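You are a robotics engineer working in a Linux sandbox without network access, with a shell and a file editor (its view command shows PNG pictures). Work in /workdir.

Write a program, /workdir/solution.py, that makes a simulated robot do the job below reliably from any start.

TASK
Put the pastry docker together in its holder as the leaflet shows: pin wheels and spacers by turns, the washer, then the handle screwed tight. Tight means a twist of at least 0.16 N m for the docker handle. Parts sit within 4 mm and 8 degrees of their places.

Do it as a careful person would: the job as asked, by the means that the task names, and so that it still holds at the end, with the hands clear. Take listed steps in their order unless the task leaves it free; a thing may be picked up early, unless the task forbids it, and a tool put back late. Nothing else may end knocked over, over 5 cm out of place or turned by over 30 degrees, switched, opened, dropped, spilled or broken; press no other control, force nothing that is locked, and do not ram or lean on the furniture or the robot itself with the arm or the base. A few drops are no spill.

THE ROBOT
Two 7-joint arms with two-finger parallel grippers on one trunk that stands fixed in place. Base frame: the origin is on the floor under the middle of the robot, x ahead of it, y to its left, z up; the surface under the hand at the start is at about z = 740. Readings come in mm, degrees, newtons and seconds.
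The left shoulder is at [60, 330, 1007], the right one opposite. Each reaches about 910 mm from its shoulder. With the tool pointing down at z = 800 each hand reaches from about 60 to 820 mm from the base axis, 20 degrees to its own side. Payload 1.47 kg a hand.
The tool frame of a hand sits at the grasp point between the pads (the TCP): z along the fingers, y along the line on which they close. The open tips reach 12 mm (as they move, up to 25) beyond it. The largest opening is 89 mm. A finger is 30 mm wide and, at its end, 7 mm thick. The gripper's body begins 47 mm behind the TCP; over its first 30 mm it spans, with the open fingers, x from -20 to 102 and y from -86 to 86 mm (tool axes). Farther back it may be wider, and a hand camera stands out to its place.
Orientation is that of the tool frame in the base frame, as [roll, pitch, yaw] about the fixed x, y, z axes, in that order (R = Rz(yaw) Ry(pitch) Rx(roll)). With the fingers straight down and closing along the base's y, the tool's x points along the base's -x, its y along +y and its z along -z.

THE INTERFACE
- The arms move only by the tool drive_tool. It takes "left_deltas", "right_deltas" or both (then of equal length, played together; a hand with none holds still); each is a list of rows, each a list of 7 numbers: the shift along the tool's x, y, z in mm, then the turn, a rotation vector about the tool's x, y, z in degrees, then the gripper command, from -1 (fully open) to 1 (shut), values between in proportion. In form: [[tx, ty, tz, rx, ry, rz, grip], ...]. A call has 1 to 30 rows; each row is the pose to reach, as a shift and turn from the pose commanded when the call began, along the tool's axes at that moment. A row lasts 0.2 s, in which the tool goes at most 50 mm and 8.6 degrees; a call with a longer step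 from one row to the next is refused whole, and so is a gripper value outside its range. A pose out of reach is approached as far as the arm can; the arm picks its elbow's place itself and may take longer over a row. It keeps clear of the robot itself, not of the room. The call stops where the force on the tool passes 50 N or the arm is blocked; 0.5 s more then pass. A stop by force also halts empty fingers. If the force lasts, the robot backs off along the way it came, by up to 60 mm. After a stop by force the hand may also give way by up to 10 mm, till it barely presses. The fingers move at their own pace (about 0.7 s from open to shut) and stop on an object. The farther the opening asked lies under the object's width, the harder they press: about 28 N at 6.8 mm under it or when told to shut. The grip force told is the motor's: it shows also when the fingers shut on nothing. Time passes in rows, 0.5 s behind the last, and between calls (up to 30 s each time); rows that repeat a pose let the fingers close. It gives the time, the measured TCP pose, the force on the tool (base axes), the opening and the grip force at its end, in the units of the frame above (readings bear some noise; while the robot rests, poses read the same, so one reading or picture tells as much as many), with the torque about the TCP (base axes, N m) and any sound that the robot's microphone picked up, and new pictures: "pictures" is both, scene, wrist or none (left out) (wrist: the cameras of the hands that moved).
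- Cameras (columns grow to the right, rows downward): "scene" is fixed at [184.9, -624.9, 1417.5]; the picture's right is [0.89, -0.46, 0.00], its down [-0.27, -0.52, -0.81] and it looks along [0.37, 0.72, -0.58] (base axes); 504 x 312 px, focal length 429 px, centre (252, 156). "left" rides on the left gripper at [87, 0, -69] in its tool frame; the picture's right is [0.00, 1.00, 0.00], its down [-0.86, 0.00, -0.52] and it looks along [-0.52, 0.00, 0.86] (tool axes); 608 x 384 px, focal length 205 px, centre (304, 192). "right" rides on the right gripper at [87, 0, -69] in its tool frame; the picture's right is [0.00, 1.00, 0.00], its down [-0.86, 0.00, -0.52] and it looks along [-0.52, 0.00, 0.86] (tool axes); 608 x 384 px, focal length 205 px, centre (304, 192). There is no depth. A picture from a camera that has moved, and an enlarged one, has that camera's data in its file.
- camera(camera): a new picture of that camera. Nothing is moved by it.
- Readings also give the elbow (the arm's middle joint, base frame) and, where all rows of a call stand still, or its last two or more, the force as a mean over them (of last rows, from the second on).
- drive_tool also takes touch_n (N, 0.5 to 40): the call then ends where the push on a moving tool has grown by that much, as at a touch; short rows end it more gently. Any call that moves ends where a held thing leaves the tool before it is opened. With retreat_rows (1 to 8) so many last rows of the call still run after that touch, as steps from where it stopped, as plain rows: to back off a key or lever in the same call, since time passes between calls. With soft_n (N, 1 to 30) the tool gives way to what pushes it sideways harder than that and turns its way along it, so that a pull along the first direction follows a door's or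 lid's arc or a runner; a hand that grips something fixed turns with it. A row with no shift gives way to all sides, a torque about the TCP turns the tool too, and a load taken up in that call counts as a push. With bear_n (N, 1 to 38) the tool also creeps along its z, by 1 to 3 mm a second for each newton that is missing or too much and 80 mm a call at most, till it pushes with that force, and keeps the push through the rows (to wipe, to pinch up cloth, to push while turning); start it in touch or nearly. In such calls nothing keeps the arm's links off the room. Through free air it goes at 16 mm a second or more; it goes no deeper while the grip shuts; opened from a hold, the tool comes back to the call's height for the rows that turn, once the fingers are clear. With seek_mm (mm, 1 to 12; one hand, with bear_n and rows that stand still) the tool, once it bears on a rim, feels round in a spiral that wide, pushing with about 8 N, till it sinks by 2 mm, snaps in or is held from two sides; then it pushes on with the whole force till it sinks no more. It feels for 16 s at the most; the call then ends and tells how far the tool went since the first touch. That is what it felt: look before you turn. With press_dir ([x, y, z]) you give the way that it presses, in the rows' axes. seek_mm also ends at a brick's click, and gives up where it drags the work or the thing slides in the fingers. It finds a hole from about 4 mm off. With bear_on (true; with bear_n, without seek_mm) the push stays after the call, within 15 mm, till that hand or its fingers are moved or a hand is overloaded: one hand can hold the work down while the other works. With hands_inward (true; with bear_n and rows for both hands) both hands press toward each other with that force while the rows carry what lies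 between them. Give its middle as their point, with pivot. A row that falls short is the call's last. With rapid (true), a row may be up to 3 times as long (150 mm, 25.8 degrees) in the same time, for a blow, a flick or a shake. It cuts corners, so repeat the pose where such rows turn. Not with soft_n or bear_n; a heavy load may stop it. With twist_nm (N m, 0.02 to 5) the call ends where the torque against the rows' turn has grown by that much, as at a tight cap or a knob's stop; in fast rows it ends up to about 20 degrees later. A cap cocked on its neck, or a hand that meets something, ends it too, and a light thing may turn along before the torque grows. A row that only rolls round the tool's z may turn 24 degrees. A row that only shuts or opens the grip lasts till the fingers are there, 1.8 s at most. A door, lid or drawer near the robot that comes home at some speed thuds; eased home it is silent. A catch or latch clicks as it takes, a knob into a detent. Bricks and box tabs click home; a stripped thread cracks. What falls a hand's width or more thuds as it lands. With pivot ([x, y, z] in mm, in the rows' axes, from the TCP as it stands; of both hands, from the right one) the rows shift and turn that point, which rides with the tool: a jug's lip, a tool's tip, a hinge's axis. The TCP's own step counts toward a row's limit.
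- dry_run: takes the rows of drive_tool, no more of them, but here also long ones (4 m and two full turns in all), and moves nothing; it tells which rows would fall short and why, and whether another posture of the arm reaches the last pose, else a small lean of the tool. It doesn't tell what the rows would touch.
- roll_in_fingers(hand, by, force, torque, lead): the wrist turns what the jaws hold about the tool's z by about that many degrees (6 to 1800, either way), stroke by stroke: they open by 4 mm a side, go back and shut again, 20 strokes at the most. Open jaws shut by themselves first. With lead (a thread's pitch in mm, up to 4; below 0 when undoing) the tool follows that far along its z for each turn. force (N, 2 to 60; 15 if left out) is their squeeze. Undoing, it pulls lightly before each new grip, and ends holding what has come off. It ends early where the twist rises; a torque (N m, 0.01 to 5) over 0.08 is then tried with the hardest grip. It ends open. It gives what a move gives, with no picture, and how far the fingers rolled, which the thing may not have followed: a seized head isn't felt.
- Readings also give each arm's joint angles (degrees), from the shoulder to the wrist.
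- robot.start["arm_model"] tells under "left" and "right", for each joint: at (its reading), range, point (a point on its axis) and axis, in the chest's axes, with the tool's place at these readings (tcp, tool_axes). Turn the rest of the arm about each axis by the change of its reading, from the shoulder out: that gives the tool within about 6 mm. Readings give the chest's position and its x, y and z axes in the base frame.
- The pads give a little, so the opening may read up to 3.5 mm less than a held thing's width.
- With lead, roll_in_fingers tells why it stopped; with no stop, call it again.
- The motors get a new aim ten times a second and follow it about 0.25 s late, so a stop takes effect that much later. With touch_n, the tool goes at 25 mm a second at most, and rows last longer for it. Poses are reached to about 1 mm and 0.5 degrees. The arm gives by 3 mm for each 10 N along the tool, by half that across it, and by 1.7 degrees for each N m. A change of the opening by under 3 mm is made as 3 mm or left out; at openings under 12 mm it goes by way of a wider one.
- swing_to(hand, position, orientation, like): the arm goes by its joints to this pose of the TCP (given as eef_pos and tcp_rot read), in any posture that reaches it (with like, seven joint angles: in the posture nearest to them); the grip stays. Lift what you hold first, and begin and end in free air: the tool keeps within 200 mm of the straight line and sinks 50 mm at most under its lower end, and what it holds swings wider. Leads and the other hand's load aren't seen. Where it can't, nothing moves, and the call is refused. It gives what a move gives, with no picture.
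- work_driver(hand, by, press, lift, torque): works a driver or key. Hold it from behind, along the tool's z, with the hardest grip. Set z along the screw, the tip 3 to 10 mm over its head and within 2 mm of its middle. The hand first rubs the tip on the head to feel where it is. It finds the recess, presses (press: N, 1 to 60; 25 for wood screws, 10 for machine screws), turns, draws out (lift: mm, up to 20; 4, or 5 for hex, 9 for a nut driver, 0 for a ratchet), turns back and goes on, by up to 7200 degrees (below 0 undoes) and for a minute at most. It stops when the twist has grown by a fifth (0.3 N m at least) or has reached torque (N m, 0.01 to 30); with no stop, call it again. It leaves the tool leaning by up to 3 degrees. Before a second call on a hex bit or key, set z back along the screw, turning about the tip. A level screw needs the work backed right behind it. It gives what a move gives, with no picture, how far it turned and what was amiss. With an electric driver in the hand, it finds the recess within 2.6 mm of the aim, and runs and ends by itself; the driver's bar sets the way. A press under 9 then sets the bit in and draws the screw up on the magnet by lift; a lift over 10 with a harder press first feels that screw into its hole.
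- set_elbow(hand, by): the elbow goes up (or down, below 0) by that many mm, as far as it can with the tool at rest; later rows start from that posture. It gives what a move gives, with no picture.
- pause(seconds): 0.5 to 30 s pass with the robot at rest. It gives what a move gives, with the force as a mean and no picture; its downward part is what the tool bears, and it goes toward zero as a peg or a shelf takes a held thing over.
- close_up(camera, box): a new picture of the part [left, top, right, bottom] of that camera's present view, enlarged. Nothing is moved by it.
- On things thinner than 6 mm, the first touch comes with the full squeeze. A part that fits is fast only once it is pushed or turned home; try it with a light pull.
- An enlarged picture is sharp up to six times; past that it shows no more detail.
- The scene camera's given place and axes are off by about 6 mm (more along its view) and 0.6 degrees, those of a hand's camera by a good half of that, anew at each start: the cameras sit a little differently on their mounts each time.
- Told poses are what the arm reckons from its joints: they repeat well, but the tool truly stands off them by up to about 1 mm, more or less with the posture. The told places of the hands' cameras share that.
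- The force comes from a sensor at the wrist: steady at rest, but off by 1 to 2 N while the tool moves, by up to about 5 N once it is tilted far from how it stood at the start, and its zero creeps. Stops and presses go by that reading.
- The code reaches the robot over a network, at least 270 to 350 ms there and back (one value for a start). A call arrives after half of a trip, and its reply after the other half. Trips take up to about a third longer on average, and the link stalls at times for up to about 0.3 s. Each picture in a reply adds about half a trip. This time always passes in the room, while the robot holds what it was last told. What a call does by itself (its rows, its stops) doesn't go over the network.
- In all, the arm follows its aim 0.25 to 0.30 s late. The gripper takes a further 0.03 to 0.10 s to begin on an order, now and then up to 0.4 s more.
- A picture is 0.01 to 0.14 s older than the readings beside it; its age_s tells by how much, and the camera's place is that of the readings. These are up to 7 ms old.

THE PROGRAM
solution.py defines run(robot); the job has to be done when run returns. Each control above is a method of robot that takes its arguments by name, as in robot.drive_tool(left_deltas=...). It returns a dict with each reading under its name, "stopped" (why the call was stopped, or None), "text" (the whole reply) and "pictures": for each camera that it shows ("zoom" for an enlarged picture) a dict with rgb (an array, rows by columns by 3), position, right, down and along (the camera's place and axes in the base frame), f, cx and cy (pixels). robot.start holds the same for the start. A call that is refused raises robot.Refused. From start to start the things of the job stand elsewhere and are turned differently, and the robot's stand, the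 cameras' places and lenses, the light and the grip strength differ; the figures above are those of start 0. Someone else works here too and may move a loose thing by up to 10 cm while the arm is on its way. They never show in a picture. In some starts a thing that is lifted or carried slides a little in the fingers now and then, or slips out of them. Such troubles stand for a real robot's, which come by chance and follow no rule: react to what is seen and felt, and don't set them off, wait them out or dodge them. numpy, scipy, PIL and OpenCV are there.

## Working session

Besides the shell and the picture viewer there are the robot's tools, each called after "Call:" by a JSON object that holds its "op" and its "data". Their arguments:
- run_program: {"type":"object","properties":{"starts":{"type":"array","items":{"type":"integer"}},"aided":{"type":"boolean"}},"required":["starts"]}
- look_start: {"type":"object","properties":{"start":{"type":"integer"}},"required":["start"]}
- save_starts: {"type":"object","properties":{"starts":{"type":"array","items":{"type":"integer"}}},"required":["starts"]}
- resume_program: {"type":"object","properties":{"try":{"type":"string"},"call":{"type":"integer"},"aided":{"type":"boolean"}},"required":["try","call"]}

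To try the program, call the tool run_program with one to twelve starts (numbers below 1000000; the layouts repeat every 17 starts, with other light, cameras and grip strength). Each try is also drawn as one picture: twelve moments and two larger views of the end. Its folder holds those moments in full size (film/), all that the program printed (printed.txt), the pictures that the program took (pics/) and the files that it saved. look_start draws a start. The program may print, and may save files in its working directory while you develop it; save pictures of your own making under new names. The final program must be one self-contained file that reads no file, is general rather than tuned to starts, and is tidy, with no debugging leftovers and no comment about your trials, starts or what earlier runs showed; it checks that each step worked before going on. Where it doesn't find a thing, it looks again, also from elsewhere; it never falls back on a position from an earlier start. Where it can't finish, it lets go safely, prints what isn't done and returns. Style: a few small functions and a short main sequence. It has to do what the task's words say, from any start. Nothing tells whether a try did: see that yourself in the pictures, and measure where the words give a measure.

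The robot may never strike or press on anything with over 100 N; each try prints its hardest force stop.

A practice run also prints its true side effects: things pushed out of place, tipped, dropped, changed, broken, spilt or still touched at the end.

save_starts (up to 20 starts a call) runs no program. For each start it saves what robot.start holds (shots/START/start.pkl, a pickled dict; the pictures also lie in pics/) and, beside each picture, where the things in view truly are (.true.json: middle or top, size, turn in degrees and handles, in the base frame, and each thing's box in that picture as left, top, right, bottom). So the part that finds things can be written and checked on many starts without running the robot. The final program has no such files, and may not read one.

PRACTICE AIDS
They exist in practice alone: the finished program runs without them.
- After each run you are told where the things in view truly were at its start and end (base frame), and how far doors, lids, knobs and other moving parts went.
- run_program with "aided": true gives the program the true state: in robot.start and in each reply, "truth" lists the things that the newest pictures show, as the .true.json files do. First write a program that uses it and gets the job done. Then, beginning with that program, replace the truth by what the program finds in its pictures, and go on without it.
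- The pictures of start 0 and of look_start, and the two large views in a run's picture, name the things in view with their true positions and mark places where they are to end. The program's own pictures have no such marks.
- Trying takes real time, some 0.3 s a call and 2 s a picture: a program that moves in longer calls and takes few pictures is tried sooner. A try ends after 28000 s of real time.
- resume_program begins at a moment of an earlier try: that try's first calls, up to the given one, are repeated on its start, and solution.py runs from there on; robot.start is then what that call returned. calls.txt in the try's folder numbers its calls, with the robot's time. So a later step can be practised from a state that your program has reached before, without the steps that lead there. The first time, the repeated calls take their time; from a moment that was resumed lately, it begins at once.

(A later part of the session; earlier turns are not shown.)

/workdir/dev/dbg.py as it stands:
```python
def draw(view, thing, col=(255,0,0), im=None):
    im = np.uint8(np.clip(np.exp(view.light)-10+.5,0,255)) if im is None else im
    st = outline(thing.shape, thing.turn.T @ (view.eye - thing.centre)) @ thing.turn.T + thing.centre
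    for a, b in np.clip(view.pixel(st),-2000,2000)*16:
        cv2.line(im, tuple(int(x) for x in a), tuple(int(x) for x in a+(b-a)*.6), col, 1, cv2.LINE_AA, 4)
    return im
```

```bash
cd /workdir && sed -n '/RING 10/,$p' runs/009_start24/printed.txt | cut -c1-260; echo ------; sed -n '/RING 10/,$p' runs/009_start29/printed.txt | cut -c1-300; cat dev/dv.py dev/t11.py
```

```text
[248 430s] RING 10 washer cpu 58
[253 433s]   recognise handle [ 661.6 -307.4  766. ] -> handle [ 657.5 -302.8  768. ] tilt 91.3 az -55 match 0.62 err [-0.5  1.2  0. ] truetilt 89
[253 433s]   plan right (np.float64(-55.388099424989626), 0, 0)
[260 450s]   take True [ 658.9 -303.2  782.6] gap 27.2 handle [ 658.5 -303.5  769.3] tilt 88.5 az -56 match 0.63 err [0.5 0.5 1.3] truetilt 89
[261 452s]   pick True gap 27.2
[262 452s]   inspect True gap 27.2 handle [ 658.5 -303.3  793.8] tilt 88.8 az -55 match 0.59 err [0.5 0.7 0.8] truetilt 89 [ 0.3 -0.4 13.5]
[265 457s]   spot [ -41. -224. -177.]
[266 457s]   inspect True gap 27.2 handle [ 619.9 -198.5  961.7] tilt 88.9 az -89 match 0.53 err [-0.1  0.5 -0.3] truetilt 88 [-0.7 -0.2 14.2]
[269 463s]   inspect True gap 27.2 handle [ 598.  -293.8  792.6] tilt 89.8 az -90 match 0.58 err [-0.   0.2  0.6] truetilt 90 [ 0.1  0.2 13.2]
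[271 469s]     drive_tool right [598.9, -293.8, 782.6] gap 27.2 ['stopped in row 12 (right hand): the force on the tool changed by as much as was asked; the commanded pose now ']
[273 472s]   set_down [ 598.8 -295.4  842.9]
[279 480s]   recognise handle [ 597.6 -298.4  766. ] -> handle [ 598.1 -292.7  767.4] tilt 89.8 az -90 match 0.63 err [-0.9  1.3 -0.6] truetilt 89
[279 480s]   plan right (np.float64(89.89333809755108), -50, 0)
[287 503s]   take True [ 599.7 -311.1  784.5] gap 27.6 handle [ 599.4 -292.3  769.1] tilt 88.3 az -90 match 0.68 err [0.4 1.7 1.1] truetilt 89
[288 505s]   pick True gap 27.6
[289 505s]   inspect True gap 27.6 handle [ 600.2 -292.4  793.6] tilt 90.4 az -89 match 0.50 err [0.2 1.6 0.6] truetilt 89 [ 0.4  0.6 24.6]
[293 516s]   spot [ 128. -175. -177.]
[294 516s]   inspect True gap 27.6 handle [ 620.  -198.8  949.1] tilt 44.0 az 91 match 0.52 err [-0.   2.2  0.1] truetilt 39 [-0.9 -0.4 25.8]
[295 520s]     drive_tool right [757.2, -259.1, 974.7] gap 27.6 ['right hand out of reach, approached as far as the arm can: row 7 (row 7: the arm is stretched; short by 11.0 m']
[295 520s]     SHORT right [ 767.4 -263.   975. ] [ 757.2 -259.1  974.7] turn off 3.0
[297 522s]   inspect True gap 27.6 handle [ 767.7 -243.3  813.8] tilt 1.4 az 99 match 0.49 err [-0.3  2.7  0.8] truetilt 5 [-1.6  0.2 26.3]
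[299 528s]     drive_tool right [767.9, -262.7, 810.7] gap 27.6 ['stopped in row 11 (right hand): the force on the tool changed by as much as was asked; the commanded pose now ']
[301 531s]   set_down [ 765.7 -305.3  850.9]
[304 537s]     drive_tool right [765.9, -305.6, 851.8] gap 88.8 ['right hand out of reach, approached as far as the arm can: row 1 (row 1: the arm is stretched; short by 32.0 m']
[304 537s]     SHORT right [ 765.7 -305.3  975. ] [ 765.9 -305.6  851.8] turn off None
[308 540s]   recognise handle [905.6 -61.4 766. ] -> handle [907.2 -51.4 766.8] tilt 115.6 az -38 match 0.33 err [139.2 190.6 -24.2] truetilt 0
[308 540s]   plan left None
[308 540s]   plan right None
[309 540s]   recognise handle [911.6 114.6 766. ] -> None
[310 540s]   recognise handle [862.6 155.6 766. ] -> handle [907.9 116.7 755.2] tilt 117.7 az -14 match 0.37 err [139.9 358.7 -35.8] truetilt 0
[310 540s]   plan left None
[310 540s]   plan right None
[311 548s]     drive_tool right [763.8, -305.5, 893.0] gap 88.8 ['right hand out of reach, approached as far as the arm can: row 2 (row 2: the arm is stretched; short by 21.0 m']
[311 548s]     SHORT right [ 765.9 -305.6  975. ] [ 763.8 -305.5  893. ] turn off None
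[313 548s]   recognise handle [ 770.6 -109.4  766. ] -> handle [ 810.2 -114.3  750.3] tilt 107.2 az 82 match 0.51 err [ 42.2 127.7 -40.7] truetilt 0
[313 548s]   plan right None
[313 548s]   plan left None
[314 548s]   recognise handle [876.6 -76.4 766. ] -> handle [887.6 -45.3 754.6] tilt 90.5 az 62 match 0.59 err [119.6 196.7 -36.4] truetilt 0
[314 548s]   plan right None
[314 548s]   plan left None
[317 554s]   recognise handle [926.6 -51.4 766. ] -> handle [945.  -49.  761.9] tilt 58.4 az 154 match 0.31 err [177.  193.  -29.1] truetilt 0
[317 554s]   plan left None
[317 554s]   plan right None
[318 554s]   recognise handle [872.6 160.6 766. ] -> None
[319 559s]     drive_tool right [763.3, -305.3, 910.6] gap 88.8 ['right hand out of reach, approached as far as the arm can: row 1 (row 1: the arm is stretched; short by 9.0 mm']
[319 559s]     SHORT right [ 763.8 -305.5  975. ] [ 763.3 -305.3  910.6] turn off None
[321 559s]   recognise handle [ 770.6 -138.4  766. ] -> handle [ 767.7 -240.7  792.6] tilt 0.4 az -62 match 0.61 err [-0.3  1.3  1.6] truetilt 0
[321 559s]   plan right None
[321 559s]   plan left None
[322 559s]   recognise handle [872.6 -87.4 766. ] -> handle [878.7 -70.1 757.5] tilt 98.3 az 65 match 0.63 err [110.7 171.9 -33.5] truetilt 0
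[322 559s]   plan right None
[322 559s]   plan left None
[325 568s]     drive_tool right [761.6, -304.5, 920.8] gap 88.8 ['right hand out of reach, approached as far as the arm can: row 1 (row 1: the arm is stretched; short by 22.0 m']
[325 568s]     SHORT right [ 763.3 -305.3  975. ] [ 761.6 -304.5  920.8] turn off None
[327 568s]   recognise handle [ 770.6 -153.4  766. ] -> handle [ 767.8 -240.5  792.3] tilt 0.5 az -43 match 0.64 err [-0.2  1.5  1.3] truetilt 0
[327 568s]   plan right None
[327 568s]   plan left None
[328 568s]   recognise handle [870.6 -94.4 766. ] -> handle [880.7 -68.5 756. ] tilt 95.8 az 63 match 0.66 err [112.7 173.5 -35. ] truetilt 0
[328 568s]   plan right None
[328 568s]   plan left None
[331 574s]   recognise handle [1085.6   84.6  766. ] -> handle [1078.   100.5  770.5] tilt 112.2 az -19 match 0.32 err [310.  342.5 -20.5] truetilt 0
[331 574s]   plan left None
[331 574s]   plan right None
[332 578s]     drive_tool right [760.0, -304.7, 929.8] gap 88.8 ['right hand out of reach, approached as far as the arm can: row 1 (row 1: the arm is stretched; short by 18.0 m']
[332 578s]     SHORT right [ 761.6 -304.5  975. ] [ 760.  -304.7  929.8] turn off None
[334 578s]   recognise handle [ 771.6 -159.4  766. ] -> handle [ 767.7 -240.4  792.3] tilt 0.6 az -56 match 0.63 err [-0.3  1.6  1.3] truetilt 0
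[334 578s]   plan right None
[334 578s]   plan left None
[335 578s]   recognise handle [868.6 -98.4 766. ] -> handle [874.6 -84.3 760. ] tilt 101.2 az 65 match 0.69 err [106.6 157.7 -31. ] truetilt 0
[335 578s]   plan right None
[335 578s]   plan left None
[338 586s]   recognise handle [878.6 149.6 766. ] -> None
[339 586s]   recognise handle [949.6 101.6 766. ] -> handle [912.9  99.2 786.8] tilt 60.2 az -170 match 0.28 err [144.9 341.2  -4.2] truetilt 0
[339 586s]   plan left (np.float64(10.03951622812744), -50, -20)
[340 590s]     drive_tool right [758.7, -303.8, 940.5] gap 88.8 ['right hand out of reach, approached as far as the arm can: row 1 (row 1: the arm is stretched; short by 12.0 m']
[340 590s]     SHORT right [ 760.  -304.7  975. ] [ 758.7 -303.8  940.5] turn off None
[343 596s]   pick False gap 40.8
[346 604s]     drive_tool right [757.7, -303.1, 952.7] gap 88.8 ['right hand out of reach, approached as far as the arm can: row 1 (row 1: the arm is stretched; short by 22.0 m']
[346 604s]     SHORT right [ 758.7 -303.8  975. ] [ 757.7 -303.1  952.7] turn off None
[348 604s]   recognise handle [ 771.6 -178.4  766. ] -> handle [ 767.7 -240.9  792.2] tilt 0.3 az -10 match 0.68 err [-0.3  1.1  1.2] truetilt 0
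[348 604s]   plan right None
[348 604s]   plan left None
[351 610s]     drive_tool right [756.6, -303.3, 963.2] gap 88.8 ['right hand out of reach, approached as far as the arm can: row 1 (row 1: the arm is stretched; short by 12.0 m']
[351 610s]     SHORT right [ 757.7 -303.1  975. ] [ 756.6 -303.3  963.2] turn off None
[354 613s]   recognise handle [ 787.6 -224.4  766. ] -> handle [ 767.8 -240.6  792.1] tilt 0.3 az 0 match 0.72 err [-0.2  1.4  1.1] truetilt 0
[354 613s]   plan right None
[354 613s]   plan left None
[355 613s]   recognise handle [ 869.6 -125.4  766. ] -> handle [ 864.3 -129.4  778.5] tilt 55.9 az -136 match 0.70 err [ 96.3 112.6 -12.5] truetilt 0
[355 613s]   plan right (np.float64(44.48720752702002), -50, 0)
[361 633s]     drive_tool right [830.9, -161.8, 819.1] gap 41.6 ['stopped in row 5 (right hand): the force on the tool changed by as much as was asked; the commanded pose now l']
[363 636s]   pick False gap 41.6
[370 648s]   recognise handle [ 786.6 -225.4  766. ] -> handle [ 767.4 -240.6  792.6] tilt 0.2 az -29 match 0.74 err [-0.6  1.4  1.6] truetilt 0
[370 648s]   plan right None
[370 648s]   plan left None
[373 653s]   recognise handle [905.6 -61.4 766. ] -> handle [909.   -8.9 764.8] tilt 119.3 az -33 match 0.30 err [141.  233.1 -26.2] truetilt 0
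[373 653s]   plan left None
[373 653s]   plan right None
[374 653s]   recognise handle [911.6 114.6 766. ] -> None
[375 653s]   recognise handle [862.6 155.6 766. ] -> handle [882.8 123.5 783.9] tilt 118.3 az -14 match 0.36 err [114.8 365.5  -7.1] truetilt 0
[375 653s]   plan left None
[375 653s]   plan right None
[378 660s]   recognise handle [ 786.6 -225.4  766. ] -> handle [ 767.6 -240.6  792.4] tilt 0.3 az -3 match 0.72 err [-0.4  1.4  1.4] truetilt 0
[378 660s]   plan right None
[378 660s]   plan left None
[379 660s]   recognise handle [ 868.6 -126.4  766. ] -> handle [ 863.3 -130.1  779.3] tilt 55.8 az -135 match 0.70 err [ 95.3 111.9 -11.7] truetilt 0
[379 660s]   plan right (np.float64(44.543003365256624), -50, -8)
[385 680s]     drive_tool right [824.9, -166.9, 817.3] gap 41.2 ['stopped in row 4 (right hand): the force on the tool changed by as much as was asked; the commanded pose now l']
[387 682s]   pick False gap 41.2
[394 694s]   recognise handle [ 787.6 -224.4  766. ] -> handle [ 768.  -240.4  792.7] tilt 0.3 az -39 match 0.74 err [-1.   1.6  1.7] truetilt 0
[394 694s]   plan right None
[394 694s]   plan left None
[397 698s]   recognise handle [906.6 -62.4 766. ] -> handle [901.5 -45.7 772.3] tilt 116.2 az -39 match 0.31 err [132.5 196.3 -18.7] truetilt 0
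[397 698s]   plan left None
[397 698s]   plan right None
[398 698s]   recognise handle [910.6 114.6 766. ] -> handle [883.5  97.  782.4] tilt 25.0 az 157 match 0.30 err [114.5 339.   -8.6] truetilt 0
[398 698s]   plan left None
[398 698s]   plan right None
[399 698s]   recognise handle [861.6 155.6 766. ] -> handle [875.5 123.4 772. ] tilt 80.7 az -9 match 0.29 err [106.5 365.4 -19. ] truetilt 0
[399 698s]   plan left None
[399 698s]   plan right None
[402 705s]   recognise handle [ 786.6 -225.4  766. ] -> handle [ 767.8 -240.6  792.3] tilt 0.3 az -12 match 0.71 err [-1.2  1.4  1.3] truetilt 0
[402 705s]   plan right None
[402 705s]   plan left None
[403 705s]   recognise handle [ 868.6 -126.4  766. ] -> handle [ 859.5 -133.9  781.5] tilt 54.4 az -135 match 0.71 err [ 90.5 108.1  -9.5] truetilt 0
[403 705s]   plan right (np.float64(44.805026778346246), -50, -4)
[409 725s]     drive_tool right [830.7, -161.1, 819.0] gap 40.8 ['stopped in row 6 (right hand): the force on the tool changed by as much as was asked; the commanded pose now l']
[411 728s]   pick False gap 40.8
[418 740s]   recognise handle [ 788.6 -223.4  766. ] -> handle [ 769.6 -239.   792.2] tilt 0.4 az -9 match 0.72 err [-0.4  1.   1.2] truetilt 0
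[418 740s]   plan right None
[418 740s]   plan left None
[421 745s]   recognise handle [906.6 -62.4 766. ] -> handle [910.8 -54.9 763.5] tilt 115.6 az -38 match 0.34 err [140.8 185.1 -27.5] truetilt 0
[421 745s]   plan left None
[421 745s]   plan right None
[422 745s]   recognise handle [911.6 114.6 766. ] -> handle [893.3  92.7 766.8] tilt 16.5 az 149 match 0.30 err [123.3 332.7 -24.2] truetilt 0
[422 745s]   plan left None
[422 745s]   plan right None
[423 745s]   recognise handle [862.6 155.6 766. ] -> handle [908.2 116.6 755.1] tilt 117.9 az -14 match 0.36 err [138.2 356.6 -35.9] truetilt 0
[423 745s]   plan left None
[423 745s]   plan right None
[426 752s]   recognise handle [ 788.6 -223.4  766. ] -> handle [ 769.6 -239.   792.4] tilt 0.4 az -23 match 0.72 err [-0.4  1.   1.4] truetilt 0
[426 752s]   plan right None
[426 752s]   plan left None
[427 752s]   recognise handle [ 868.6 -126.4  766. ] -> handle [ 847.6 -145.5  794.4] tilt 128.1 az 44 match 0.82 err [77.6 94.5  3.4] truetilt 0
[427 752s]   plan right None
[427 752s]   plan left None
[430 759s]   recognise handle [927.6 -52.4 766. ] -> handle [922.2 -40.3 770.7] tilt 109.5 az -21 match 0.33 err [152.2 199.7 -20.3] truetilt 0
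[430 759s]   plan left None
[430 759s]   plan right None
[431 759s]   recognise handle [872.6 160.6 766. ] -> None
[434 764s]   recognise handle [ 875.6 -130.4  766. ] -> handle [ 825.  -152.4  804.8] tilt 45.4 az -157 match 0.71 err [55.  87.6 13.8] truetilt 0
[434 764s]   plan right (np.float64(22.99326250771483), -25, -16)
[438 775s]   pick False gap 41.2
[445 789s]   recognise handle [ 789.6 -222.4  766. ] -> handle [ 769.6 -239.   792.3] tilt 0.4 az -20 match 0.72 err [-0.4  1.   1.3] truetilt 0
[445 789s]   plan right None
[445 789s]   plan left None
[448 793s]   recognise handle [905.6 -61.4 766. ] -> handle [910.5 -55.2 762. ] tilt 116.1 az -39 match 0.34 err [140.5 184.8 -29. ] truetilt 0
[448 793s]   plan left None
[448 793s]   plan right None
[449 793s]   recognise handle [910.6 114.6 766. ] -> None
[450 793s]   recognise handle [861.6 155.6 766. ] -> handle [895.4 121.5 768.4] tilt 118.7 az -14 match 0.36 err [125.4 361.5 -22.6] truetilt 0
[450 793s]   plan left None
[450 793s]   plan right None
[453 801s]   recognise handle [ 789.6 -222.4  766. ] -> handle [ 769.8 -239.1  792.1] tilt 0.4 az -13 match 0.73 err [-0.2  0.9  1.1] truetilt 0
[453 801s]   plan right None
[453 801s]   plan left None
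[454 801s]   recognise handle [ 868.6 -126.4  766. ] -> handle [ 847.6 -146.   794.8] tilt 128.0 az 45 match 0.82 err [77.6 94.   3.8] truetilt 0
[454 801s]   plan right None
[454 801s]   plan left None
[457 807s]   recognise handle [927.6 -52.4 766. ] -> handle [920.8 -39.4 772. ] tilt 109.9 az -21 match 0.32 err [150.8 200.6 -19. ] truetilt 0
[457 807s]   plan left None
[457 807s]   plan right None
[458 807s]   recognise handle [872.6 160.6 766. ] -> None
[459 807s]   recognise handle [897.6  70.6 766. ] -> handle [919.   48.8 777.9] tilt 66.1 az 138 match 0.30 err [149.  288.8 -13.1] truetilt 0
[459 807s]   plan left (np.float64(318.3522472341536), -50, -8)
[463 823s]   pick False gap 40.8
Not finished: the handle could not be picked up. Still to be fitted: handle.
------
[248 409s] RING 10 washer cpu 60
[253 412s]   recognise handle [ 675.  -220.6  766. ] -> handle [ 663.3 -231.7  792.8] tilt 0.6 az 28 match 0.73 err [-1.7 -1.7  1.8] truetilt 0
[253 412s]   plan right (270, 0, 0)
[260 427s]   take True [ 664.8 -232.   805.8] gap 28.0 handle [ 664.8 -231.9  793.1] tilt 0.2 az -4 match 0.70 err [-0.2 -1.9  2.1] truetilt 0
[261 428s]   pick True gap 28.3
[262 428s]   inspect True gap 28.3 handle [ 665.2 -230.7  814.9] tilt 0.2 az 90 match 0.67 err [ 0.2 -0.7 -0.1] truetilt 0 [-0.9 -0.5 16. ]
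[265 434s]   inspect True gap 28.3 handle [590.2 -13.4 985.7] tilt 0.1 az 80 match 0.61 err [ 0.2 -1.4  0.7] truetilt 0 [-1.9  0.7 16.5]
[266 434s]   axle True axle [590.  -21.2 932. ] tilt 1.6 az -53 match 0.72 err [-0.  -1.2 88. ] truetilt 0
[269 441s]     drive_tool right [590.9, -22.2, 978.3] gap 28.0 ['stopped in row 11 (right hand): the force on the tool changed by as much as was asked; the commanded pose now ']
[269 441s]   put_on True [590.9 -22.2 978.3]
[270 502s]     roll_in_fingers right [590.4, -21.2, 975.8] gap 42.3 ['fingers rolled: 940.0', 'strokes: 6']
[271 548s]     roll_in_fingers right [589.8, -21.6, 974.5] gap 42.8 ['fingers rolled: 494.0', 'strokes: 5', 'stopped: the twist at the wrist rose to the torque asked for']
[273 552s]   screw True
[275 554s]   on_axle True handle [590.2 -21.  957.3] tilt 0.4 az 54 match 0.70 err [ 0.2 -1.   0.3] truetilt 0
The pastry docker is put together and its handle is tight.
import sys,pickle,glob,time; sys.path.insert(0,'/workdir/dev')
from ld import sheet
from clean import *
exec(open('/workdir/dev/dbg.py').read())
np.set_printoptions(precision=1,suppress=True,linewidth=220)
SHAPES={s.name:s for s in (WHEEL,SPACER,WASHER,HANDLE)}
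def get(f):
    d=pickle.load(open(f,'rb')); rgb=cv2.imdecode(d['jpg'],1)
    v=View(dict(rgb=rgb,position=d['eye'],right=d['axes'][0],down=d['axes'][1],along=d['axes'][2],f=d['f'],cx=d['middle'][0]+.5,cy=d['middle'][1]+.5),0,d['green'])
    d['rgb']=rgb; d['view']=v
    if d['thing']:
        t=d['thing']; d['thing']=Thing(SHAPES.get(t[0][0]) or Shape(*t[0]),*t[1:])
    return d
def pic(f):
    d=get(f); return draw(d['view'],d['thing']) if d['thing'] else d['rgb']
if __name__=='__main__':
    F=sys.argv[2:]; c=int(sys.argv[1])
    sheet([pic(f) for f in F],'/workdir/v/m.png',c,(1824//c,1152//c) if c>2 else (608,384),[f.split('runs/')[-1].replace('/dbg','').replace('.pkl','') for f in F])
import sys,time,json,glob,pickle; sys.path.insert(0,'dev')
from clean import *
np.set_printoptions(precision=1,suppress=True,linewidth=220)
class R: pass
SH={'pin wheel':WHEEL,'spacer':SPACER,'brass washer':WASHER,'docker handle':HANDLE}
for s in range(17):
    r=R(); r.start=pickle.load(open(f'shots/{s}/start.pkl','rb'))
    T={}
    for f in glob.glob(f'shots/{s}/pics/*.true.json'):
        for t in json.load(open(f))['things']: T[t['name'],tuple(t['centre'])]=t
    T=list(T.values()); b=Bench(r)
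    ax=np.array([t for t in T if t['name']=='brass washer'][0]['centre'])+[-65,110,0]; b.tip=np.r_[ax[:2],932.]
    b.corners=np.float32(b.tip[:2]+[[-140,-280],[140,-280],[140,280],[-140,280]])
    P=[]
    for t in T:
        if t['name'] in SH:
            a=polar(np.sin(np.radians(t['tilt'])),t['yaw']-90,np.cos(np.radians(t['tilt'])))
            if t['name']=='docker handle' and t['tilt']>45:
                own=b.tip[:2]+[75,-210]
                if s in (2,3,5,6,9,15): a[:2]*=-1
            P.append(Thing(SH[t['name']],np.array(t['centre']),aligning(UP,a),1))
    out=[]; t0=time.time()
    for sh in RINGS+[HANDLE]:
        c=[p for p in P if p.shape is sh]
        if not c: out.append('missing'); continue
        th=c[0]; P=[p for p in P if p is not th]
        around=np.concatenate([np.zeros((0,3))]+[surface(p) for p in P])
        h=b.hands[0] if sh is WHEEL else b.hands[1]
        ch=plan_grasp(b,h,th,around)
        if ch:
            pl,tu=grasp_pose(b,th,*ch); out.append('%s%s c%.0f'%(sh.name[:2],tuple(int(x) for x in ch),clearance(around,pl,tu,sh))+(' leaf %.0f at %s'%(clearance(b.leaflet(),pl,tu,sh),th.centre-b.tip) if sh is HANDLE else ''))
        else: out.append('NONE')
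        if sh is not HANDLE: b.stack.append(sh)
    print(s,ax[:2],'%.1fs'%(time.time()-t0),' '.join(out).replace(', ',','))
```

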